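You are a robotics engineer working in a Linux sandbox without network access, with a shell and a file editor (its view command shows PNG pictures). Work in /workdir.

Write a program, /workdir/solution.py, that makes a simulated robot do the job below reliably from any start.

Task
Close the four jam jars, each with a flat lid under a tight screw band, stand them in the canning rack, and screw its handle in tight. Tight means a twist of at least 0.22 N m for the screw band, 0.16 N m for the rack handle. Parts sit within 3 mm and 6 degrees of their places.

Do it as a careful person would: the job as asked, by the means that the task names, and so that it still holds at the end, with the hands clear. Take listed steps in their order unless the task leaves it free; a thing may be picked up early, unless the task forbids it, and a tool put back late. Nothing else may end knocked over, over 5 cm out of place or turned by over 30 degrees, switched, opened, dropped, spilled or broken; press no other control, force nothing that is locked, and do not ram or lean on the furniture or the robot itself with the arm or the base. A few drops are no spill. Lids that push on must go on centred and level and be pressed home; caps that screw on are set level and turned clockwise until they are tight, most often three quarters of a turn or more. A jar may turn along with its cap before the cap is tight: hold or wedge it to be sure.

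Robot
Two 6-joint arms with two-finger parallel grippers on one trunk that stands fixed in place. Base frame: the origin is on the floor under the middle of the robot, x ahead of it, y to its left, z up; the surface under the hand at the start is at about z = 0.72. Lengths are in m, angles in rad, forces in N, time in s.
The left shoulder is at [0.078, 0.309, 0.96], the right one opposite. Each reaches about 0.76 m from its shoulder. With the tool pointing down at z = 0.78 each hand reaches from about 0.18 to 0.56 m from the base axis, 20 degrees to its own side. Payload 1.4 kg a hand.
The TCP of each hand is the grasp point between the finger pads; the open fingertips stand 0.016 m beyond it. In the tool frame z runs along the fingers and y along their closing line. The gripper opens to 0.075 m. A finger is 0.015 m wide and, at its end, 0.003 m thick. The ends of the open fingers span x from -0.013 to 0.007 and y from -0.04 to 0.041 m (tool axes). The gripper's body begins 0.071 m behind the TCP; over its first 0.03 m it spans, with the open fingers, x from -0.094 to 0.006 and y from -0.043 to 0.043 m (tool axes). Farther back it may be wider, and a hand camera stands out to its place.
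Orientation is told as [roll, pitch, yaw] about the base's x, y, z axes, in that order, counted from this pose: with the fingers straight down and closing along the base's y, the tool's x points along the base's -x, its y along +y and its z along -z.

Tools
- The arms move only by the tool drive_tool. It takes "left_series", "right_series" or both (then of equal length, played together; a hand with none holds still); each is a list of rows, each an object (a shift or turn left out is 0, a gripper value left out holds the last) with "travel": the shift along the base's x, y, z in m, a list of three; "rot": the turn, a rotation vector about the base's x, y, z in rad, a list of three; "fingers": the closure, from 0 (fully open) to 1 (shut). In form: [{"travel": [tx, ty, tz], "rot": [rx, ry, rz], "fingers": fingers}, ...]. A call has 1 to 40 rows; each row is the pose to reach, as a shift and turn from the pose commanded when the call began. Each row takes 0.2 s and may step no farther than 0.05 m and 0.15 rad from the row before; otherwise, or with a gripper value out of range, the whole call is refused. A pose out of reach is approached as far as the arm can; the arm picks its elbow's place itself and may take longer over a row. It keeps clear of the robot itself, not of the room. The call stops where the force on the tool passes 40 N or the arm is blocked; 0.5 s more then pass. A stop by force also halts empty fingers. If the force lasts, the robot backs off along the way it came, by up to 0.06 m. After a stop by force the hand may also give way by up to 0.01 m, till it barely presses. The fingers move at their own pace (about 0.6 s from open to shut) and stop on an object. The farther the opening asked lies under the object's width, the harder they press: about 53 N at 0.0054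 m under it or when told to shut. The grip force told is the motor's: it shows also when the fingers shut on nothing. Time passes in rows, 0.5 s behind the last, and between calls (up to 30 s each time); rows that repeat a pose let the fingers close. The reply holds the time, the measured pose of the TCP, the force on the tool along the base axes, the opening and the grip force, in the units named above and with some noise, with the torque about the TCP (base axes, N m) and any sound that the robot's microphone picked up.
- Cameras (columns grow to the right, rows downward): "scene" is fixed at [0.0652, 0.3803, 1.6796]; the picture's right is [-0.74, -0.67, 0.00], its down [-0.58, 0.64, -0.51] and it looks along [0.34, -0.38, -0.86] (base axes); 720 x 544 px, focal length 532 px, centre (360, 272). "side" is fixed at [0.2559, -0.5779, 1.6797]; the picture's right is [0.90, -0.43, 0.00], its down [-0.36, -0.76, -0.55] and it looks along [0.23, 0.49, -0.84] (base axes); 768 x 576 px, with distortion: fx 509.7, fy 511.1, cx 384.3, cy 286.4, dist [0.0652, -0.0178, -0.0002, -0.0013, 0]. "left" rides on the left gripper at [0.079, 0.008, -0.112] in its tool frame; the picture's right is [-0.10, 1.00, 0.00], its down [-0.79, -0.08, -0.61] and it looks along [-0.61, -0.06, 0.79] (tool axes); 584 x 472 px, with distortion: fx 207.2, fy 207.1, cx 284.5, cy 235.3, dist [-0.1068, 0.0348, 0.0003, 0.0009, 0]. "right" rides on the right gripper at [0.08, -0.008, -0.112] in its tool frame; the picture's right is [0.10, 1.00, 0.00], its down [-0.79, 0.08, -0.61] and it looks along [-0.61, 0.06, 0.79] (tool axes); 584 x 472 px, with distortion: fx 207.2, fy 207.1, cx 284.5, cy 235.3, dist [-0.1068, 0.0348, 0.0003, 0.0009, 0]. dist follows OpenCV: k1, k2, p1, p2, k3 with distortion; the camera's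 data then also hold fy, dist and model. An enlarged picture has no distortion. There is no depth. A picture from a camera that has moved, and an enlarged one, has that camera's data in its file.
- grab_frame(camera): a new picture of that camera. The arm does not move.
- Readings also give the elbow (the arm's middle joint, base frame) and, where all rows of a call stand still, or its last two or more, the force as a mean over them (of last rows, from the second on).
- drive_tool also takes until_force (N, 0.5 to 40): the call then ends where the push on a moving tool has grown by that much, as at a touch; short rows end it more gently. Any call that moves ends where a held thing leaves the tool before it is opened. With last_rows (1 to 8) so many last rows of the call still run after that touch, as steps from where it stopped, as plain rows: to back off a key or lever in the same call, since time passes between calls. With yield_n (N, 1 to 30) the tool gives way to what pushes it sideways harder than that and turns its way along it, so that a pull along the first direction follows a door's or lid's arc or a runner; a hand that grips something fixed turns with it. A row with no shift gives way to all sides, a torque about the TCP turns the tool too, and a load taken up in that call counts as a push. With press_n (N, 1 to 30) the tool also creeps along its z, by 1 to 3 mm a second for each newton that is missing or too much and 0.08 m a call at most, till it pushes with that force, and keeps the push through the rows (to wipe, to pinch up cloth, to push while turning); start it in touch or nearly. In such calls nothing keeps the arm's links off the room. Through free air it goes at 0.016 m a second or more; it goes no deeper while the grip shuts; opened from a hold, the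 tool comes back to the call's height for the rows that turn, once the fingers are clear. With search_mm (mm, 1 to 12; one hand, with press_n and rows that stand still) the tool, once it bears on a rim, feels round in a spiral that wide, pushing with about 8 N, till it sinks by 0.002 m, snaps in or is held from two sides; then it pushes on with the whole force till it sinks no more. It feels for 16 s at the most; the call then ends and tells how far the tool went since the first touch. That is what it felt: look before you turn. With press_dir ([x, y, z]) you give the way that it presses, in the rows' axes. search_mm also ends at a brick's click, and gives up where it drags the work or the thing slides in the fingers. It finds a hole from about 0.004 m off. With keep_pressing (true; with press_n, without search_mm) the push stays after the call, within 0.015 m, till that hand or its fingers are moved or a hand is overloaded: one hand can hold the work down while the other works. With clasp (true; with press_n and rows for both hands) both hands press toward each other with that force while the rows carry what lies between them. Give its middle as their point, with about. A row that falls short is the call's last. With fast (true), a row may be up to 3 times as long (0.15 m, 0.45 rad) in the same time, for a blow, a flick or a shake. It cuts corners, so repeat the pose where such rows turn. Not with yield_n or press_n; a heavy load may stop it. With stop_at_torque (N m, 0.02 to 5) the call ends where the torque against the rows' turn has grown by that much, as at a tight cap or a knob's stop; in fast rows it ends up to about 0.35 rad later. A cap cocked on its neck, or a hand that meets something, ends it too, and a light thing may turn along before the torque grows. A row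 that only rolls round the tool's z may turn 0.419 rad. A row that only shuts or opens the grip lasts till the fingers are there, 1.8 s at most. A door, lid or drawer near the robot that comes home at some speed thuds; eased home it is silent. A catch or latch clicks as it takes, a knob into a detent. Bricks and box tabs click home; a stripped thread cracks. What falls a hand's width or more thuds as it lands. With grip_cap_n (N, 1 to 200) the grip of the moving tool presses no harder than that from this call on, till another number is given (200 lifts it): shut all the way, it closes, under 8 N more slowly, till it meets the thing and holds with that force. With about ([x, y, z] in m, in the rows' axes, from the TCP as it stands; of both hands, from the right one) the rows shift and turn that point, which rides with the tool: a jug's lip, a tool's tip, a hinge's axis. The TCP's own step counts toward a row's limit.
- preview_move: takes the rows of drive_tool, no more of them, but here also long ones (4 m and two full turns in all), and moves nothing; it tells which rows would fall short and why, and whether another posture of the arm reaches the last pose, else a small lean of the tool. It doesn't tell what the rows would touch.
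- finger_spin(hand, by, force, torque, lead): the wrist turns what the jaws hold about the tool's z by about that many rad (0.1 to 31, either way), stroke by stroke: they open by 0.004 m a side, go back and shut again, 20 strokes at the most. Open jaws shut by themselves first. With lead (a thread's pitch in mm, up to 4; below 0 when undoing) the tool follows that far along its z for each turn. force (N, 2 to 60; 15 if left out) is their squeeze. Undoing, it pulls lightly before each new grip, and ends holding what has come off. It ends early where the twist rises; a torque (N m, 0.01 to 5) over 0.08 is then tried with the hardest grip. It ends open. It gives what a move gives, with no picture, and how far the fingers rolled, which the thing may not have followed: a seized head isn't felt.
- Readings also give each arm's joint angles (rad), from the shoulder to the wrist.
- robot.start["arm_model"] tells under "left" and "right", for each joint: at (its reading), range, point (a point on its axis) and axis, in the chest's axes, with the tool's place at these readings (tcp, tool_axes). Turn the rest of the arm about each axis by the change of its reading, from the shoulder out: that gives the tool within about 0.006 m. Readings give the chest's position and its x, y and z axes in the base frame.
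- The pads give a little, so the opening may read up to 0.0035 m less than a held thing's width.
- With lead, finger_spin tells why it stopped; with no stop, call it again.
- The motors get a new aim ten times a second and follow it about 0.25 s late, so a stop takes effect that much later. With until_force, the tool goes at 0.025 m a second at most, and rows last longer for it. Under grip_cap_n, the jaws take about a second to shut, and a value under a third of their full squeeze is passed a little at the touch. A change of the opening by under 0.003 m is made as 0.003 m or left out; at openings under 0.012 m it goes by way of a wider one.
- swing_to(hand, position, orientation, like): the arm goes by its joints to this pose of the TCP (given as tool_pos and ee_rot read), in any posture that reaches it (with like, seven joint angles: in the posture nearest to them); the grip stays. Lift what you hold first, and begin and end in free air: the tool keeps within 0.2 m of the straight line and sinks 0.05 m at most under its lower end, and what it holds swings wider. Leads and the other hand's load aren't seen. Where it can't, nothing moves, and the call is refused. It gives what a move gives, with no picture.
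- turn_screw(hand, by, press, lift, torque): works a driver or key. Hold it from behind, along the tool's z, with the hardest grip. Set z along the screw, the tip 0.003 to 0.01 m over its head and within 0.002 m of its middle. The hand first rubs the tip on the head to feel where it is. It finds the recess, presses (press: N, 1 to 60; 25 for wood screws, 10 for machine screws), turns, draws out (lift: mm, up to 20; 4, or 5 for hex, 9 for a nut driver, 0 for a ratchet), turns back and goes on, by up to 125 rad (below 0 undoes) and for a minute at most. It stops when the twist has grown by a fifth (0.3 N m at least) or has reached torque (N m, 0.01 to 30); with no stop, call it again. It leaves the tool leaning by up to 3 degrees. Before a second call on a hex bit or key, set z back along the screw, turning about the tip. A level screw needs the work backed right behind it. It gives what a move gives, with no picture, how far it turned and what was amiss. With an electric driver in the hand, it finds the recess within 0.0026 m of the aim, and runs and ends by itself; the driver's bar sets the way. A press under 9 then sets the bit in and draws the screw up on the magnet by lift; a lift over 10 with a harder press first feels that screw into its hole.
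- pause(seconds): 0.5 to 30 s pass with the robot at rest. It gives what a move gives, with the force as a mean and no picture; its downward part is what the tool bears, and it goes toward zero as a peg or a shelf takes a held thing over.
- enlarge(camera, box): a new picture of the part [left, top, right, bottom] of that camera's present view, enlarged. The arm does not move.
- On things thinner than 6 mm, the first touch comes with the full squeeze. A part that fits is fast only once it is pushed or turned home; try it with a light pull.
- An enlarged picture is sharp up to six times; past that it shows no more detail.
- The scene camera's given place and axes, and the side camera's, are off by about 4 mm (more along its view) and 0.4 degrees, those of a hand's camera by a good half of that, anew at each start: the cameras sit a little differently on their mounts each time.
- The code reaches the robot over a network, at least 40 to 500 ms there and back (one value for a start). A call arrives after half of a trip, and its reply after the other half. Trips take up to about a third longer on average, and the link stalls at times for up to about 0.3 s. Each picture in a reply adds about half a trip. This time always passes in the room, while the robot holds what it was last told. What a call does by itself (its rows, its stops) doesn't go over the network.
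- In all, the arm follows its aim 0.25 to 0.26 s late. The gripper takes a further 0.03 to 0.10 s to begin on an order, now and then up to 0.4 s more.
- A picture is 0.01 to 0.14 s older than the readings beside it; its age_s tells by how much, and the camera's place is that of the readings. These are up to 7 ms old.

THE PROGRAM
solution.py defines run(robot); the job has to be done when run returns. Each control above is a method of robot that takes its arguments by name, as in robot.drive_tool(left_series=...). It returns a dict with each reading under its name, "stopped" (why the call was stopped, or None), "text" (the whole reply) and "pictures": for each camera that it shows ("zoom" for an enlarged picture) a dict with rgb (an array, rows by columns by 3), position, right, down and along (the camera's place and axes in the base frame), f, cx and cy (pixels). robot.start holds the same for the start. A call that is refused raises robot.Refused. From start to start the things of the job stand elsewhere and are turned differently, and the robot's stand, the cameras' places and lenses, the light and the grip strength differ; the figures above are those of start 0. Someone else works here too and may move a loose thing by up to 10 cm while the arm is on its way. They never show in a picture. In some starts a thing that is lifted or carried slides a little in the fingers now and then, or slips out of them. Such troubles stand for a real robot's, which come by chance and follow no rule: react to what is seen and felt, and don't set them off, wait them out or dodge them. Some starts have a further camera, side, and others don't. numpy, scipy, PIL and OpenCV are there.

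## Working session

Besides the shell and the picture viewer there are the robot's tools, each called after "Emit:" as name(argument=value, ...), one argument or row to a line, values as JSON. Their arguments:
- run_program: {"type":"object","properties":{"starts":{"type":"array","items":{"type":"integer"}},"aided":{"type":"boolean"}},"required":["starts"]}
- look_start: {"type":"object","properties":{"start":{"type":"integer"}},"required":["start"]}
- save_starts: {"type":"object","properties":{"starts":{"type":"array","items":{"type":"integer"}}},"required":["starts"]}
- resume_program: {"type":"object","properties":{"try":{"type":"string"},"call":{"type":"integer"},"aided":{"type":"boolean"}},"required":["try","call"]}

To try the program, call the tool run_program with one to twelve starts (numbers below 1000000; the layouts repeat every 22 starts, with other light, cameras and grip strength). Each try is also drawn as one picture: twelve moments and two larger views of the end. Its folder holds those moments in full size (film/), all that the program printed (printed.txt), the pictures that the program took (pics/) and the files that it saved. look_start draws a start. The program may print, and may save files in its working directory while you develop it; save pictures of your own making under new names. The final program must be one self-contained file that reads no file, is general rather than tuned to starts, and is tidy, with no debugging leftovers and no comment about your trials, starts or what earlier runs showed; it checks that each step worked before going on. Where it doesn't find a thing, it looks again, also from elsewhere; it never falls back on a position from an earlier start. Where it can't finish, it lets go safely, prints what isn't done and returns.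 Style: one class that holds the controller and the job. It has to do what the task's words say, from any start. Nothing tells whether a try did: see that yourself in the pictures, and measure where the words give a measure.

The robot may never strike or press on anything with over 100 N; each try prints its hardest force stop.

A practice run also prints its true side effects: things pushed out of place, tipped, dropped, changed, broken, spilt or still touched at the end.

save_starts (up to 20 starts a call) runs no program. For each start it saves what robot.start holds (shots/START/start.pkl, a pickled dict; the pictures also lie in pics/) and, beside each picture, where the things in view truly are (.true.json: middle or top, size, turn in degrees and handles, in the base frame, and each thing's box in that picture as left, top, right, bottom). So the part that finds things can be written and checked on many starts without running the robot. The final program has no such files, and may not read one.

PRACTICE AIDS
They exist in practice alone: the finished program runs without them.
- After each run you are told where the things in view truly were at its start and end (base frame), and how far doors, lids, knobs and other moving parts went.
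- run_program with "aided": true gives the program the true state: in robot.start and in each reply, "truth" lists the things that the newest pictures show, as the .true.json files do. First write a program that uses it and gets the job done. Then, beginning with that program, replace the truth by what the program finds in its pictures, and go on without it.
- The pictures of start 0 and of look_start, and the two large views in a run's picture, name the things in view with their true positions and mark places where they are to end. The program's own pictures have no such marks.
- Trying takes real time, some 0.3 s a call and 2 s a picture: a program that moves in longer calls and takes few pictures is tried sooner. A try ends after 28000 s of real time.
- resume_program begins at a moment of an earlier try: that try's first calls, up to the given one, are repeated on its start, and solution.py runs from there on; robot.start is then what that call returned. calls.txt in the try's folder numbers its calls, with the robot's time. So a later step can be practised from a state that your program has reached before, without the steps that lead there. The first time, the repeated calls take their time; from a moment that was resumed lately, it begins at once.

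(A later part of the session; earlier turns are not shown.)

```bash
cd /workdir && ls && wc -l src/*.py ex/base.py && cat b.sh
```

```text
K.pkl
all.py
b.sh
body.pkl
cal.pkl
ck_handle.pkl
ck_racked.pkl
data.pkl
dd.py
dev.py
ed.py
ex
lab.pkl
lab.py
lab2.py
lg.py
m1.txt
m2.txt
mock.py
mont.py
off.py
pics
pp.pkl
prof.py
runs
sh.py
shots
solution.py
src
start0
state.pkl
t1.py
t10.py
t11.py
t12.py
t13.py
t14.py
t15.py
t16.py
t17.py
t18.py
t19.py
t2.py
t20.py
t21.py
t22.py
t23.py
t24.py
t25.py
t26.py
t27.py
t28.py
t29.py
t3.py
t30.py
t31.py
t32.py
t33.py
t34.py
t35.py
t36.py
t4.py
t5.py
t6.py
t7.py
t8.py
t9.py
v
v007.pkl
vis.py
   76 src/a_geom.py
  235 src/b_see.py
   42 src/c_shapes.py
  215 src/d_arm.py
  185 src/e_world.py
  103 src/e_z_find.py
  129 src/f_ctl.py
   81 src/g_cal.py
   49 src/h_plan.py
  116 src/h_see.py
  235 src/i_pick.py
  233 src/j_job.py
  100 ex/base.py
 1799 total
#!/bin/bash
cd /workdir; cat src/*.py ex/base.py ex/$1.py > solution.py; python3 -c "import solution"
```

```bash
cd /workdir && cat src/a_geom.py src/b_see.py
```

```text
"""Closes four jam jars, stands them in the canning rack and screws in the rack's handle."""
from collections import namedtuple
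from copy import copy
from operator import itemgetter

import cv2
import numpy as np
from scipy.optimize import least_squares
from scipy.spatial.transform import Rotation

UP = np.array([0.0, 0.0, 1.0])
TABLE_Z, RACK_Z, BOARD_Z = 0.72, 0.724, 0.736
first = itemgetter(0)


# ---------------------------------------------------------------- geometry

def unit(v):
    v = np.asarray(v, float)
    return v / np.maximum(np.linalg.norm(v, axis=-1, keepdims=True), 1e-12)


def dist(a, b=0.0):
    return float(np.linalg.norm(np.subtract(a, b)))


def rot(v):
    return Rotation.from_rotvec(np.reshape(v, (-1, 3))).as_matrix().reshape(np.shape(v) + (3,))


def rotvec(R):
    return Rotation.from_matrix(np.reshape(R, (-1, 3, 3))).as_rotvec().reshape(np.shape(R)[:-1])


def euler(order, *angles):
    angles = np.stack(np.broadcast_arrays(*angles), -1)
    return Rotation.from_euler(order, angles.reshape(-1, 3)).as_matrix().reshape(angles.shape + (3,))


def heading(angle):
    return np.stack([np.cos(angle), np.sin(angle), np.zeros_like(angle)], -1)


def between(a, b):
    """The angle between two unit vectors."""
    return float(np.arccos(np.clip(np.dot(a, b), -1, 1)))


def align(a, b):
    """The shortest turn that takes unit vector a to unit vector b."""
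    return rot(unit(np.cross(a, b) + 1e-9 * np.cross(a, [0.6, 0.8, 0.0])) * between(a, b))


def frame(p, R):
    """The 4 x 4 pose (or poses) with these places and axes."""
    p, R = np.asarray(p, float), np.asarray(R, float)
    T = np.zeros(np.broadcast_shapes(p.shape[:-1], R.shape[:-2]) + (4, 4))
    T[..., :3, :3], T[..., :3, 3], T[..., 3, 3] = R, p, 1
    return T


def inverse(T):
    return np.linalg.inv(T)


def carry(T, points):
    return np.asarray(points) @ T[:3, :3].T + T[:3, 3]


def shifted(T, shift):
    return frame(T[:3, 3] + shift, T[:3, :3])


def turned(T, turn, about):
    R = rot(turn)
    return frame(about + R @ (T[:3, 3] - about), R @ T[:3, :3])


# ---------------------------------------------------------------- seeing

class View:
    """A distortion-free picture, its camera's pose and its colour features."""

    def __init__(self, picture, pose=None):
        self.pose = camera_pose(picture) if pose is None else pose
        self.f, self.middle = picture["f"], np.array([picture["cx"], picture["cy"]])
        self.rgb = cv2.GaussianBlur(picture["rgb"].astype(np.float32), (0, 0), 0.7)
        self.size = np.array(self.rgb.shape[1::-1])
        self.logs = np.log(self.rgb + 10)
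        r, g, b = np.moveaxis(self.logs, -1, 0)
        red, gold = (r - g) - 0.5 * (g - b), (g - b) - 1.5 * (r - g)
        red, gold = (np.maximum(a - np.clip(np.median(a[::8, ::8]), -0.3, 0.4), 0) for a in (red, gold))
        self.features = np.dstack([np.log1p(3 * red), gold, b - r, (r + g + b) / 3])
        self.clear = np.zeros(self.rgb.shape[:2], np.uint8)
        self.clear[2:-2, 2:-2] = 1

    @property
    def eye(self):
        return self.pose[:3, 3]

    def project(self, points):
        """The pixel places and depths of points."""
        local = (points - self.eye) @ self.pose[:3, :3]
        depth = np.maximum(local[..., 2], 1e-3)
        return self.middle + self.f * local[..., :2] / depth[..., None], depth

    def rays(self, pixels):
        flat = (np.asarray(pixels, float) - self.middle) / self.f
        return unit(np.concatenate([flat, np.ones_like(flat[..., :1])], -1) @ self.pose[:3, :3].T)

    def shows(self, pixels):
        column, row = np.moveaxis(np.clip(pixels, 0, self.size - 1).astype(int), -1, 0)
        return self.clear[row, column] > 0

    def cover(self, points):
        """Leaves out what lies behind the convex body with these corners."""
        pixels, depths = self.project(points)
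        if depths.min() > 0.01:
            cv2.fillConvexPoly(self.clear, cv2.convexHull(np.clip(pixels, -20000, 20000).astype(np.int32)), 0)

    def without(self, hulls):
        """A copy that leaves out what lies behind these convex bodies."""
        view = copy(self)
        view.clear = self.clear.copy()
        for hull in hulls:
            view.cover(hull)
        return view

    def read(self, image, pixels):
        grid = (pixels - 0.5).astype(np.float32).reshape(-1, pixels.shape[-2], 2)
        values = cv2.remap(image, grid, None, cv2.INTER_LINEAR, borderMode=cv2.BORDER_REPLICATE)
        return values.reshape(pixels.shape[:-1] + (-1,))


def camera_pose(picture):
    axes = np.column_stack([picture["right"], picture["down"], picture["along"]])
    return frame(picture["position"], Rotation.from_matrix(axes).as_matrix())


def cue(red=0.0, gold=0.0, grey=0.0, light=0.0, any_step=0.0):
    """Weights that make the step in the features across an edge (inside less outside) about 1."""
    return np.array([red, gold, grey, light, any_step])


def sharpness(inside, outside):
    """How unlike two colours are, from 0 to 1."""
    step = np.linalg.norm(inside - outside, axis=-1)
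    return step / (step + 0.25)


class Shape:
    """A round part: the outline of a stack of cylinders and the circles on their faces.

    cylinders: (radius, bottom, top, cue); circles: (radius, height, cue, weight);
    glass: cylinders that hide nothing, as (radius, bottom, top, cue, weight).
    """

    enough = 0.7

    def __init__(self, cylinders, circles=(), glass=(), pitch=0.004):
        self.solids = np.array([c[:3] for c in cylinders])
        rows = []
        for r, low, high, colour, weight in [(*c, 1.0) for c in cylinders if c[3] is not None] + list(glass):
            rows += [(r, h, a, 0, 1, (low + high) / 2, weight, *colour)
                     for h in (low, high) for a in self.spread(r, pitch)]
            count = int((high - low) / pitch)
            rows += [(r, h, 0, side, 1, h, weight, *colour) for side in (-1, 1)
                     for h in low + (np.arange(count) + 0.5) * (high - low) / max(count, 1)]
        for r, h, colour, weight in circles:
            rows += [(r, h, a, 0, 0, h, weight, *colour) for a in self.spread(r, pitch)]
        rows = np.array(rows)
        self.r, self.h, self.angle, self.side, self.outline, self.core, self.weight = rows.T[:7]
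        self.cues = rows[:, 7:]

    @staticmethod
    def spread(radius, pitch):
        count = max(8, int(2 * np.pi * radius / pitch))
        return (np.arange(count) + 0.5) * 2 * np.pi / count

    def edges(self, places, turns, eye):
        """For each pose: edge points, their outward directions across the line of sight, weights."""
        axis = turns[:, :, 2]
        height = np.sum((eye - places) * axis, -1, keepdims=True)
        radial = eye - places - height * axis
        reach = np.linalg.norm(radial, axis=-1, keepdims=True) + 1e-9
        near = unit(radial + 1e-9 * turns[:, :, 0])
        angle = self.angle + self.side * np.arccos(np.minimum(self.r / reach, 1))
        cos, sin = np.cos(angle), np.sin(angle)
        local = np.stack([self.r * cos, self.r * sin, self.h + 0 * cos], -1)
        sight = np.stack([reach, 0 * reach, height], -1) - local
        along = np.where(self.side[:, None] == 0, np.stack([-sin, cos, 0 * cos], -1), UP)
        out = unit(np.cross(sight, along))
        out *= np.sign(np.sum(out * (local - self.core[:, None] * UP), -1, keepdims=True))
        weight = self.weight * ((self.side == 0) | (reach > self.r)) * ~self.hidden(local, sight)
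        weight = weight * np.linalg.norm(np.cross(unit(sight), along), axis=-1)
        axes = np.stack([near, np.cross(axis, near), axis], 1)
        return places[:, None] + local @ axes, out @ axes, weight

    def hidden(self, local, sight):
        hidden = np.zeros(local.shape[:-1], bool)
        rise = np.where(np.abs(sight[..., 2]) < 1e-9, 1e-9, sight[..., 2])
        flat, run = local[..., :2], sight[..., :2]
        nearest = -np.sum(flat * run, -1) / (np.sum(run * run, -1) + 1e-12)
        for r, low, high in self.solids:
            a, b = (low + 1e-4 - local[..., 2]) / rise, (high - 1e-4 - local[..., 2]) / rise
            start, end = np.minimum(a, b), np.maximum(a, b)
            start = np.where(self.outline > 0, start, np.maximum(start, 0))
            gap = np.linalg.norm(flat + run * np.clip(nearest, start, end)[..., None], axis=-1)
            hidden |= (start < end) & (gap < r - 5e-5)
        return hidden


class Pattern:
    """Edges that are fixed on a thing, given as outlines with the direction of their outside."""

    def __init__(self, starts, ends, outs, colour, count=1, enough=0.7):
        starts, ends, self.enough = np.array(starts), np.array(ends), enough
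        shares = (np.arange(count) + 0.5)[:, None, None] / count
        self.points = (starts + shares * (ends - starts)).reshape(-1, 3)
        self.alongs, self.outs = np.tile(ends - starts, (count, 1)), np.tile(outs, (count, 1))
        self.cues = np.tile(colour, (len(self.points), 1))

    def edges(self, places, turns, eye):
        axes = turns.transpose(0, 2, 1)
        points = places[:, None] + self.points @ axes
        out = unit(np.cross(eye - points, self.alongs @ axes))
        out *= np.sign(np.sum(out * (self.outs @ axes), -1, keepdims=True))
        return points, out, np.ones(points.shape[:2])


def contrast(shape, places, turns, view, width):
    """How plainly the edges of each pose show (up to 1), and which share of them is in view."""
    points, out, weight = shape.edges(places, turns, view.eye)
    inner, outer = view.project(points - width * out)[0], view.project(points + width * out)[0]
    step = np.sum((view.read(view.features, inner) - view.read(view.features, outer)) * shape.cues[:, :4], -1)
    if shape.cues[:, 4].any():
        along = (outer - inner)[..., ::-1] * [0.5, -0.5]
        samples = [view.read(view.logs, pixels) for pixels in (inner, outer, inner - along, inner + along)]
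        step += shape.cues[:, 4] * (sharpness(*samples[:2]) - sharpness(*samples[2:]))
    seen = weight * view.shows(inner) * view.shows(outer)
    total = seen.sum(-1) + 1e-9
    return np.sum(seen * np.clip(step, -0.5, 1), -1) / total, total / (weight.sum(-1) + 1e-9)


def edge_equations(shape, pose, view, width):
    """Normal equations for the shift and turn that bring the shape's edges onto those seen."""
    points, out, weight = (a[0] for a in shape.edges(pose[None, :3, 3], pose[None, :3, :3], view.eye))
    keep = weight >= min(weight.max(), 1e-9)
    points, out, weight, cues = points[keep], out[keep], weight[keep], shape.cues[keep]
    width = max(width, 2.5 * dist(pose[:3, 3], view.eye) / view.f)
    offsets = np.linspace(-1.6, 1.6, 17) * width
    pixels = view.project(points[:, None] + offsets[:, None] * out[:, None])[0]
    level = np.sum(view.read(view.features, pixels) * cues[:, None, :4], -1)
    colours, logs = view.read(view.rgb, pixels), view.read(view.logs, pixels)
    drop = np.maximum(level[:, :-2] - level[:, 2:] + cues[:, 4:] * sharpness(logs[:, :-2], logs[:, 2:]), 0)
    drop *= np.exp(-0.5 * (offsets[1:-1] / width) ** 2)
    mass = drop * np.linalg.norm(colours[:, :-2] - colours[:, 2:], axis=-1) + 1e-9
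    mass /= mass.sum(1, keepdims=True)
    miss = mass @ offsets[1:-1]
    spread = mass @ offsets[1:-1] ** 2 - miss ** 2
    weight = weight * view.shows(pixels).all(1) * np.clip(2.5 * drop.max(1), 0, 1) ** 2
    weight = weight / (1 + (miss / (0.5 * width)) ** 2) / (spread + (0.3 * width) ** 2)
    rows = np.hstack([out, np.cross(points - pose[:3, 3], out)])
    return rows.T @ (weight[:, None] * rows), rows.T @ (weight * miss)


def fit(shape, pose, views, prior, slack, widths=(0.003, 0.002, 0.001, 0.0005)):
    """Draws a pose onto the edges in the views; slack is how far it may stray from the prior."""
    stiffness = np.diag(1 / np.square(slack))
    for width in np.repeat(widths, 3):
        normal = stiffness.copy()
        pull = stiffness @ np.r_[prior[:3, 3] - pose[:3, 3], rotvec(prior[:3, :3] @ pose[:3, :3].T)]
        for view in views:
            A, b = edge_equations(shape, pose, view, width)
            normal, pull = normal + A, pull + b
        step = np.linalg.solve(normal, pull)
        pose = frame(pose[:3, 3] + step[:3], rot(step[3:]) @ pose[:3, :3])
    return pose


def judge(shape, pose, views):
    """The contrast of one pose, as a mean over the views by how much of it each shows.

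    As cameras disagree a little, each of several views may shift the pose by a few millimetres.
    """
    found = []
    for view in views:
        own = fit(shape, pose, [view], pose, [0.0004] * 3 + [1e-3] * 3, (0.002, 0.0007)) if len(views) > 1 else pose
        width = max(0.001, 1.5 * dist(pose[:3, 3], view.eye) / view.f)
        found.append(contrast(shape, own[None, :3, 3], own[None, :3, :3], view, width))
    score, share = np.array(found)[..., 0].T
    return float(score @ share / max(share.sum(), shape.enough))


def scatter(pose, slack, count):
    """Poses drawn at random round one."""
    noise = np.random.default_rng(count).uniform(-1, 1, (count, 6)) * slack
    noise[0] = 0
    return pose[:3, 3] + noise[:, :3], rot(noise[:, 3:]) @ pose[:3, :3]


def search(shape, places, turns, views, slack, width=0.003, tries=4):
    """Refines the most promising of many poses; gives the best one and its contrast."""
    scores = 0
    for view in views:
        score, share = contrast(shape, places, turns, view, width)
        scores = scores + score * np.minimum(1, share / shape.enough)
    starts = [frame(places[i], turns[i]) for i in np.argsort(-scores)[:tries]]
    widths = np.geomspace(width, 0.0005, 4)
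    poses = [fit(shape, start, views, start, slack, widths) for start in starts]
    return max(((pose, judge(shape, pose, views)) for pose in poses), key=lambda found: found[1])
```

```bash
cd /workdir && cat src/c_shapes.py src/d_arm.py src/e_world.py
```

```text
JAM, BRASS, STEEL = cue(red=1.0, light=-0.8), cue(gold=1.8), cue(grey=2.5)
HOLE, KNOB, EDGE = cue(grey=-0.8, light=-0.6), cue(grey=1.4, light=-0.45), cue(any_step=1.0)
JAM_BODY = (0.0256, -0.027, 0.018, JAM + 0.7 * EDGE)
GLASS = (0.0277, -0.031, 0.018, cue(red=0.4, light=-0.6) + EDGE, 0.7)
METAL, OPENING, BLACK = 0.6 * STEEL + EDGE, 0.5 * HOLE + EDGE, cue(grey=0.7, light=-0.7) + EDGE / 2
JAR = Shape([JAM_BODY, (0.0215, 0.018, 0.025, None)], [(0.0215, 0.025, cue(red=0.6) + 1.6 * EDGE, 2.5)], [GLASS])
BANDED_JAR = Shape([JAM_BODY, (0.028, 0.023, 0.037, METAL)], [(0.0209, 0.037, OPENING, 1.0)], [GLASS])
LID = Shape([(0.02465, 0.0, 0.0007, None)], [(0.0206, 0.002, EDGE, 0.7), (0.01905, 0.0007, EDGE, 0.7)],
            [(0.02465, 0.0007, 0.002, BRASS + 0.7 * EDGE, 1.0)], pitch=0.003)
BAND = Shape([(0.0275, -0.007, 0.007, None)], [(0.02666, 0.007, METAL, 0.7), (0.0209, 0.007, OPENING, 1.0)],
             pitch=0.003)
HANDLE = Shape([(0.0077, -0.051, -0.036, METAL), (0.0038, -0.036, 0.025, METAL), (0.0149, 0.029, 0.045, BLACK),
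                (0.011, 0.045, 0.051, BLACK)], pitch=0.003)
PLATE = Shape([(0.098, -0.004, 0.0, STEEL)], pitch=0.012)
HOLE_PLACES = np.vstack([r * heading(np.arange(n) * 2 * np.pi / n)
                         for r, n in ((0.026, 8), (0.046, 16), (0.066, 20), (0.085, 28))])
HOLE_RIM = np.tile(heading(np.arange(6) * np.pi / 3), (len(HOLE_PLACES), 1))
HOLE_EDGES = np.repeat(HOLE_PLACES, 6, 0) + 0.003 * HOLE_RIM
HOLES = Pattern(HOLE_EDGES - 1e-4 * np.cross(UP, HOLE_RIM), HOLE_EDGES + 1e-4 * np.cross(UP, HOLE_RIM),
                HOLE_RIM, cue(light=-0.9), enough=0.15)
BOARD_HALF, SIDES = np.array([0.14, 0.135, 0.008]), heading(np.arange(4) * np.pi / 2)
BOARD = Pattern(*((SIDES + UP + 0.9 * end * np.cross(UP, SIDES)) * BOARD_HALF for end in (-1, 1)), SIDES,
                cue(grey=1.8, light=0.8), count=12)


def finger_outline(gap):
    """The edges of both fingertips as the hand's own camera sees them, in the tool's frame."""
    line = np.array([(-17.5, 0, 3), (-4, 0, 15), (6, 0, 15), (6, 2.5, 15), (6, 4.7, 3), (6, 7, -10)]) / 1000
    line[:, 1] += gap / 2
    outs = np.array([(0, -1, 0), (0, -1, 0), (0, 0, 1), (0, 1, 0), (0, 1, 0)])
    starts, ends, outs = (np.vstack([a, a * [1, -1, 1]]) for a in (line[:-1], line[1:], outs))
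    return Pattern(starts, ends, outs, KNOB, count=8)


def fit_rack(views, guess, shift, turn, yaw):
    """The rack's pose near a guess: first by its plate's rim, then by the pattern of its holes."""
    slack = np.array([shift, shift, shift, turn, turn, 1e-4])
    pose, _ = search(PLATE, *scatter(guess, slack, 800), views, slack, width=0.008, tries=2)
    fine = [0.002, 0.002, 0.001, 0.01, 0.01, yaw]
    return search(HOLES, *scatter(pose, fine, 300), views, slack + [0, 0, 0, 0, 0, 0.05], tries=2)


# ---------------------------------------------------------------- the arms

OPEN = 0.075
DOWN = np.diag([-1.0, 1.0, -1.0])
UPPER_ARM, FOREARM, FOREARM_BEND, WRIST = 0.264, 0.25224, 0.2402, 0.074
WRIST_TO_TCP = np.array([0.044, 0.0, 0.1662])
JOINT_RANGE = np.array([[-1.4, 1.4], [-1.536, 2.059], [0.4, 3.054], [-1.536, 1.536], [0.035, 3.107],
                        [-2.059, 2.059]])
JOINT_DRAG = np.radians([0.15, 0.8, 0.3, 0.45, 0.4, 0.2])
JOINT_STIFFNESS = np.array([80.0, 80.0, 80.0, 10.0, 10.0, 10.0])
CREEPING = np.array([0, 0, 0, 1, 1, 1])
JOINT_PLAY = np.radians([0.14, 0.05, 0.01, 0.01, 0.07, 0.05])
# the robot's own beam, trunk and arm posts: how far they reach to the front, the sides and the top
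ROBOT_BODY = ((0.178, 0.5, 0.86), (0.165, 0.13, 2.0), (0.125, 0.37, 1.1))


def closure(gap):
    return float(np.clip(1 - gap / OPEN, 0, 1))


def hand_turn(bearing, tilt, spin=0.0):
    """The hand's axes when it points down, spun about itself and then tilted toward a bearing."""
    return euler("ZYZ", bearing, -tilt, spin) @ DOWN


def hand_balls(gap):
    """Balls (x, y, z, radius) that fill the fingers, the palm, the wrist and the camera."""
    rungs = ((14.5, -3.5, 3), (8, -11, 4), (0, -19, 5.5), (-10, -28, 7), (-20, -37, 10), (-33, -60, 16),
             (-46, -84, 22))
    balls = [(x, side * (500 * gap + thick / 2), z, thick / 2) for z, back, thick in rungs
             for x in np.linspace(back, 6 - thick / 2, 3) for side in (-1, 1)]
    balls += [(x, y, -63, 12) for x in (-83, -44, -5) for y in (-45, -15, 15, 45)]
    balls += [(-44, 0, -100, 30), (-44, 0, -135, 30), (-44, 0, -166, 40), (45, 0, -115, 12), (88, 0, -119, 20)]
    return np.array(balls) / 1000


def box(*spans):
    return np.stack(np.meshgrid(*spans), -1).reshape(-1, 3)


def hand_hulls(gap):
    """The corners of the two fingers, the palm, the wrist and the camera's bracket."""
    finger = np.vstack([box((back, 7.5), (-0.7, thick), z)
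                        for z, back, thick in ((17, -6, 4), (-20, -44, 11), (-46, -96, 24))]) + [0, 500 * gap, 0]
    return [hull / 1000 for hull in (finger, finger * [1, -1, 1], box((-96, 7), (-66, 66), (-50, -75)),
                                     box((-80, -8), (-40, 40), (-75, -210)), box((-10, 110), (-28, 28), (-95, -145)))]


class Arm:
    """One arm's kinematics, and how its true pose differs from what its motors tell.

    The errors are the joints' zero points, the shoulder's place and lean, the camera's place
    and lean on the hand, and the links' sag; they are estimated from sightings of the rack.
    """

    USUAL = np.r_[np.zeros(9), np.radians([0, -1, 0]), np.zeros(6), np.radians([0.4, 0.5, -0.2, 0.2, 0.5, 0.45])]
    DOUBT = np.r_[np.radians([1.5, 1, 1, 3, 2.5, 3]), 0.015, 0.012, 0.004, np.radians([0.25, 0.3, 0.1]),
                  0.003, 0.002, 0.003, np.radians([0.2] * 3), np.radians([0.1, 0.4, 0.4, 0.1, 0.15, 0.1])]

    extent = 0.2

    def __init__(self, name, side):
        self.name, self.side = name, side
        self.shoulder = np.array([0.06, 0.3 * side, 0.96])
        self.usual, self.doubt, self.errors = self.USUAL.copy(), self.DOUBT.copy(), self.USUAL.copy()
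        self.sightings, self.ready = [], False
        self.joints, self.play, self.gap = None, np.zeros(6), OPEN
        self.command, self.bend, self.unsure = None, np.zeros(6), np.full(6, 0.5)
        self.held, self.pinch, self.grip = None, None, None

    def forward(self, q):
        """The pose that the readings tell at joint angles q."""
        swing, shoulder, elbow, wrist, tip, roll = np.moveaxis(q, -1, 0)
        forearm, lean = shoulder + elbow - FOREARM_BEND, np.pi - shoulder - elbow - wrist
        out = 0.02 + UPPER_ARM * np.sin(shoulder) + FOREARM * np.sin(forearm) + WRIST * np.sin(lean)
        up = UPPER_ARM * np.cos(shoulder) + FOREARM * np.cos(forearm) - WRIST * np.cos(lean)
        R = euler("ZYX", -self.side * swing, -lean, self.side * (tip - np.pi / 2))
        R = R @ rot(self.side * roll[..., None] * UP) @ DOWN
        wrist_place = out[..., None] * heading(-self.side * swing) + up[..., None] * UP
        return frame(self.shoulder + wrist_place + R @ WRIST_TO_TCP, R)

    def backward(self, T):
        """The joint angles at which the readings tell pose T; the elbow is straight if it is too far."""
        x, z = T[..., :3, 0], T[..., :3, 2]
        wrist_place = T[..., :3, 3] - T[..., :3, :3] @ WRIST_TO_TCP - self.shoulder
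        bearing = np.arctan2(wrist_place[..., 1], wrist_place[..., 0])
        outward, across = heading(bearing), heading(bearing + np.pi / 2)
        aside = np.sum(z * across, -1)
        link = unit(z - aside[..., None] * across)
        joint = wrist_place - WRIST * link
        out, up = np.sum(joint * outward, -1) - 0.02, joint[..., 2]
        bend = np.arccos(np.clip((out ** 2 + up ** 2 - UPPER_ARM ** 2 - FOREARM ** 2)
                                 / (2 * UPPER_ARM * FOREARM), -1, 1))
        shoulder = np.arctan2(out, up) - np.arctan2(FOREARM * np.sin(bend), UPPER_ARM + FOREARM * np.cos(bend))
        lean = np.arctan2(np.sum(link * outward, -1), -link[..., 2])
        pivot = np.cross(link, across)
        roll = np.arctan2(np.sum(x * np.cross(z, pivot), -1), -np.sum(x * pivot, -1))
        elbow = bend + FOREARM_BEND
        return np.stack([-self.side * bearing, shoulder, elbow, np.pi - lean - shoulder - elbow,
                         np.pi / 2 + self.side * np.arcsin(np.clip(aside, -1, 1)), self.side * roll], -1)

    def joint_errors(self, q, errors):
        _, shoulder, elbow, wrist, tip, _ = np.moveaxis(q, -1, 0)
        forearm, lean = np.sin(shoulder + elbow - FOREARM_BEND), np.sin(shoulder + elbow + wrist)
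        k, zero = errors[18:], 0 * lean
        return errors[:6] + np.stack([zero, k[0] * np.sin(shoulder) + k[1] * forearm,
                                      k[2] * forearm + k[3] * lean, k[4] * lean, k[5] * np.cos(tip), zero], -1)

    def base(self, errors):
        R = rot(errors[9:12])
        return frame(errors[6:9] + self.shoulder - R @ self.shoulder, R)

    def pose_at(self, q, errors=None):
        """The hand's true pose at joint readings q."""
        errors = self.errors if errors is None else errors
        return self.base(errors) @ self.forward(q + self.joint_errors(q, errors))

    def joints_for(self, T):
        """The joint readings at which the hand truly has pose T."""
        q = self.backward(inverse(self.base(self.errors)) @ T)
        return q - self.joint_errors(q - self.errors[:6], self.errors)

    def mount(self, errors=None):
        errors = self.errors if errors is None else errors
        return frame(errors[12:15], rot(errors[15:18]))

    @staticmethod
    def room(q):
        """How far joint angles stay from the nearest end of their ranges."""
        return np.minimum(q - JOINT_RANGE[:, 0], JOINT_RANGE[:, 1] - q).min(-1)

    def body_room(self, q):
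        """How far the hand stays from the robot's own body at these joint angles."""
        poses, balls = self.forward(q), hand_balls(OPEN)
        x, y, z = (poses[..., k, 3:] + poses[..., k, :3] @ balls[:, :3].T for k in range(3))
        outside = np.min([np.max([x - front, np.abs(y) - side, z - top], 0) for front, side, top in ROBOT_BODY], 0)
        return (outside - balls[:, 3]).min(-1)

    @property
    def pose(self):
        return self.pose_at(self.joints + self.play)

    @property
    def place(self):
        return self.pose[:3, 3]

    def distance(self, points):
        """How far points lie outside the hand."""
        balls = hand_balls(self.gap)
        local = carry(inverse(self.pose), points)
        squares = np.sum(local ** 2, -1)[..., None] - 2 * local @ balls[:, :3].T + np.sum(balls[:, :3] ** 2, 1)
        return (np.sqrt(np.abs(squares)) - balls[:, 3]).min(-1)

    def hulls(self):
        """The corners of the convex pieces of the hand and then of the links."""
        swing, shoulder, elbow = self.joints[:3]
        angles = np.array([np.pi / 2, shoulder, shoulder + elbow - FOREARM_BEND])[:, None]
        links = np.sin(angles) * heading(-self.side * swing) + np.cos(angles) * UP
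        joints = self.shoulder + np.cumsum(links * [[0.02], [UPPER_ARM], [FOREARM]], 0)
        joints = np.vstack([joints, carry(self.pose, -WRIST_TO_TCP)])[:, None] + box(*[(-0.045, 0.045)] * 3)
        return [carry(self.pose, hull) for hull in hand_hulls(self.gap)] + list(np.hstack([joints[:-1], joints[1:]]))

    def bearing(self, place):
        return float(np.arctan2(place[1] - self.shoulder[1], place[0] - self.shoulder[0]))

    def read(self, reply):
        turn = euler("xyz", *reply[self.name + "_ee_rot"])
        joints = self.backward(frame(reply[self.name + "_tool_pos"], turn @ DOWN))
        if self.joints is not None:
            self.play = np.clip(self.play - (joints - self.joints), -JOINT_PLAY, JOINT_PLAY)
        self.joints, self.gap = joints, reply[self.name + "_finger_gap"]
        self.force = np.array(reply[self.name + "_ft_force"])
        self.torque = np.array(reply[self.name + "_ft_torque"])

    def leads(self, path):
        """How far the command has to be ahead along a path of joint angles to make up for friction."""
        lead, leads = np.clip(self.command - self.joints - self.bend, -2 * JOINT_DRAG, 2 * JOINT_DRAG), []
        for step in np.diff(path, axis=0, prepend=[self.joints]):
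            way = np.sign(step)
            lead = lead + way * np.clip(JOINT_DRAG - way * lead, 0, 8 * np.abs(step))
            leads.append(lead)
        return np.array(leads)

    def bends(self, q, push, twist):
        """How far the command has to be ahead of the soft joints to push down and to twist what is held."""
        if not push and not twist:
            return np.zeros_like(q)
        poses = self.pose_at(q[..., None, :] + 1e-4 * np.eye(7, 6))
        heights = poses[..., 2, :] @ [0, 0, 0.01, 1]
        work = push * (heights[..., 6:] - heights[..., :6])
        if twist:
            turns = rotvec(poses[..., 6:, :3, :3].swapaxes(-1, -2) @ poses[..., :6, :3, :3])
            work = work - twist * turns @ self.grip[:3, 2]
        return work / 1e-4 / JOINT_STIFFNESS

    def trim(self, sliding, lead):
        """Corrects the tracked command after a free move: on average the joints rest a lead behind it."""
        self.command = self.command + sliding * self.unsure * (self.joints + lead - self.command)
        self.unsure = np.where(sliding, np.maximum(self.unsure / (1 + self.unsure), 0.08), self.unsure)

    def calibrate(self):
        """Fits the errors to the sightings; gives how far each of them is then still off."""
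        joints, seen, truly = (np.array(a) for a in zip(*self.sightings))

        def misses(errors):
            found = self.pose_at(joints, errors) @ self.mount(errors) @ seen
            turn = rotvec(found[:, :3, :3] @ truly[:, :3, :3].transpose(0, 2, 1))
            return np.hstack([(found[:, :3, 3] - truly[:, :3, 3]) / 0.0006, turn / np.radians(0.1)])

        best = least_squares(lambda x: np.r_[misses(self.usual + x * self.doubt).ravel(), x],
                             (self.errors - self.usual) / self.doubt)
        self.errors = self.usual + best.x * self.doubt
        return np.abs(misses(self.errors)).max(1)


# ---------------------------------------------------------------- the things

BODIES = {
    "jar": [(0.028, -0.033, 0.018), (0.0255, 0.018, 0.033)],
    "lid": [(0.025, -0.002, 0.002)],
    "band": [(0.0285, -0.007, 0.007)],
    "handle": [(0.008, -0.051, -0.033), (0.005, -0.033, 0.025), (0.016, 0.025, 0.051)],
    "rack": [(0.098, -0.004, 0.0), (0.01, 0.0, 0.022)],
}
RINGS = 0.044 * np.array([(1, 1, 0), (-1, 1, 0), (-1, -1, 0), (1, -1, 0)])
LOOSE = ("jar", "band", "lid", "handle")
BARE, LIDDED, BANDED = range(3)
# how high over a jar's middle a lid lies, a band rests on its thread and a band is home
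LID_SEAT, BAND_START, BAND_SEAT = 0.033, 0.036, 0.030
# how high over the rack's plate the handle's middle is when it is home
HANDLE_SEAT = 0.06
# the shape that a thing is known by, and the least contrast that counts
MARKS = {"jar": (JAR, 0.27), "lid": (LID, 0.3), "band": (BAND, 0.5), "handle": (HANDLE, 0.3),
         "rack": (HOLES, 0.45), "board": (BOARD, 0.25)}


class Thing:
    """A part of the job: its kind and pose, and for a jar how far its closing has got."""

    def __init__(self, kind, pose, stage=BARE):
        self.kind, self.pose = kind, pose
        self.stage, self.cap, self.screwed, self.tight = stage, LID_SEAT, 0.0, False

    @property
    def place(self):
        return self.pose[:3, 3]

    @property
    def axis(self):
        return self.pose[:3, 2]

    @property
    def upright(self):
        return self.axis[2] > 0.98

    @property
    def extent(self):
        return {"board": 0.2, "rack": 0.1}.get(self.kind, 0.055)

    @property
    def pinch(self):
        if self.stage == BANDED and self.upright:
            return PINCH["closed jar"]._replace(height=self.cap)
        return PINCH[self.kind]

    @property
    def foot(self):
        """The middle of its lower end, in its own frame."""
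        return BODIES[self.kind][0][1] * UP

    def mark(self):
        """The shape to know it by, the least contrast that counts, and how far along its axis the shape sits."""
        if self.stage == BANDED and self.axis[2] < 0.8:
            return BANDED_JAR, 0.32, 0.0
        return (*MARKS[(self.kind, "lid", "band")[self.stage]], self.cap if self.stage else 0.0)

    def slack(self):
        """How far a look may correct its place and its axes, as it rests."""
        if self.kind in ("rack", "board"):
            return np.array([0.005, 0.005, 0.002 if self.kind == "rack" else 1e-4, 1e-4, 1e-4, 0.05])
        if self.kind == "jar" and self.upright:
            return np.array([0.005, 0.005, 0.003 if self.stage else 0.0004, *[0.01 if self.stage == BANDED else 1e-4] * 3])
        return np.array([0.005, 0.005, 0.002, *[0.01 if self.upright else 0.05] * 3])

    def match(self, places, turns, views, slack, width=0.003, tries=4):
        """The pose near one of these that fits the views best, and how plainly it shows: from 1 up it counts."""
        shape, least, height = self.mark()
        pose, score = search(shape, places + height * turns[:, :, 2], turns, views, slack, width, tries)
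        return shifted(pose, -height * pose[:3, 2]), score / least

    def locate(self, views):
        """Looks for it where it was and then round about, and takes on its pose; tells if it is seen."""
        slack = self.slack()
        found = self.match(*scatter(self.pose, slack, 200), views, slack, 0.002)
        if found[1] < 1.5:
            farther = self.match(*scatter(self.pose, slack * [5, 5, 1, 3, 3, 3], 1500), views, slack)
            found = farther if farther[1] > found[1] + 0.3 else found
        if found[1] < 1:
            return False
        pose, before = found[0], self.pose
        if self.stage == BANDED and self.upright:
            band = carry(pose, self.cap * UP)
            self.cap = self.cap if self.tight else band[2] - before[2, 3]
            pose = frame(band - self.cap * UP, np.eye(3))
        if self.kind != "handle" and between(pose[:3, 2], UP) < 0.05:
            pose = frame(pose[:3, 3], align(pose[:3, 2], UP) @ pose[:3, :3])
        turn = pose[:3, :3] if self.kind in ("rack", "board") else align(before[:3, 2], pose[:3, 2]) @ before[:3, :3]
        self.pose = frame(pose[:3, 3], turn)
        return True

    def cylinders(self):
        """(middle, radius, half height) of the cylinders that it fills, in its own frame."""
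        solids = [((low + high) / 2 * UP, r, (high - low) / 2) for r, low, high in BODIES[self.kind]]
        if self.kind == "rack":
            solids += [(ring + 0.0155 * UP, 0.034, 0.0155) for ring in RINGS]
        if self.stage > BARE:
            solids.append((0.029 * UP, 0.0285 if self.stage > LIDDED else 0.025, 0.007))
        return solids

    def corners(self, margin=0.0):
        """Points on the rims of its cylinders, in its own frame."""
        ring = heading(np.arange(12) * np.pi / 6)
        return np.vstack([middle + (r + margin) * ring + end * (half + margin) * UP
                          for middle, r, half in self.cylinders() for end in (-1, 1)])

    def hulls(self):
        """The corners of the convex pieces that hide what lies behind it, in its own frame."""
        if self.kind != "band":
            return [self.corners(0.001)]
        wall = box((0.019, 0.0305), 0, (-0.008, 0.008)) @ rot(np.arange(13)[:, None] * np.pi / 6 * UP)
        return np.hstack([wall[:-1], wall[1:]])

    def distance(self, points):
        """How far points lie outside it."""
        local = (points - self.place) @ self.pose[:3, :3]
        if self.kind == "board":
            return box_distance(np.abs(local) - BOARD_HALF)
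        return np.min([box_distance(np.stack([np.linalg.norm((local - middle)[..., :2], axis=-1) - r,
                                              np.abs(local[..., 2] - middle[2]) - half], -1))
                       for middle, r, half in self.cylinders()], 0)


def box_distance(beyond):
    return np.linalg.norm(np.maximum(beyond, 0), axis=-1) + np.minimum(beyond.max(-1), 0)


def clearance(poses, balls, things, floor=TABLE_Z):
    """How far balls that ride on each pose stay from the table and from the things."""
    points = poses[:, None, :3, 3] + balls[:, :3] @ poses[:, :3, :3].transpose(0, 2, 1)
    least = (points[..., 2] - floor - balls[:, 3]).min(1)
    for thing in things:
        near = np.sum((points - thing.place) ** 2, -1) < (thing.extent + balls[:, 3] + 0.03) ** 2
        if near.any():
            free = np.full(near.shape, np.inf)
            free[near] = thing.distance(points[near])
            least = np.minimum(least, (free - balls[:, 3]).min(1))
    return least


# where on its axis a thing is pinched, how far beyond the TCP that is, its width, the opening, the squeeze,
# and how far the hand may be tilted from its axis
Pinch = namedtuple("Pinch", "height depth width gap force tilt")
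PINCH = {"jar": Pinch(0.005, 0.005, 0.055, OPEN, 45, 2.4), "closed jar": Pinch(0.03, 0.009, 0.0555, OPEN, 200, 0.9),
         "lid": Pinch(0.0, 0.0095, 0.049, 0.068, 15, 0.8), "band": Pinch(0.0, 0.012, 0.0555, OPEN, 30, 0.8),
         "handle": Pinch(0.037, 0.005, 0.031, 0.056, 200, 2.4)}
# how a thing can rest on the table: the height of its middle and its tilt
RESTING = {"jar": [(0.033, 0.0), (0.028, np.pi / 2)], "lid": [(0.002, 0.0)], "band": [(0.007, 0.0)],
           "handle": [(0.0135, 1.47)]}
STEP = np.radians(7.5)
AROUND, TILTS = STEP * np.arange(48), STEP * np.arange(-18, 19)


def grips(pinch):
    """The hand's poses in a thing's frame: by tilt from its axis, and by the angle round it."""
    turns = hand_turn(AROUND, TILTS[np.abs(TILTS) <= pinch.tilt, None])
    return frame(pinch.height * UP - turns @ [-0.001, 0, pinch.depth], turns)


def centred(grip):
    """A thing's pose in the hand once the fingers have closed on it."""
    axis = grip[:3, 2]
    return frame(grip[:3, 3] * [1, 0, 1], align(axis, unit(axis * [1, 0, 1])) @ grip[:3, :3])


def spun(pose, angles):
    """A pose, turned about its own axis."""
    return pose @ frame(np.zeros(3), rot(np.asarray(angles)[..., None] * UP))


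def way_out(poses):
    """The direction in which open fingers leave a thing: upward, but across their closing line."""
    closing = poses[..., :3, 1]
    return unit(UP - closing[..., 2:] * closing)


PECKS = np.vstack([np.zeros(3), 0.002 * heading(np.radians([0, 120, 240, 300, 60, 180])),
                   0.0037 * heading(np.radians(np.arange(12) * 30))])
BAND_TURN, BAND_TWIST, HANDLE_TWIST = np.radians(540), 0.6, 0.45
```

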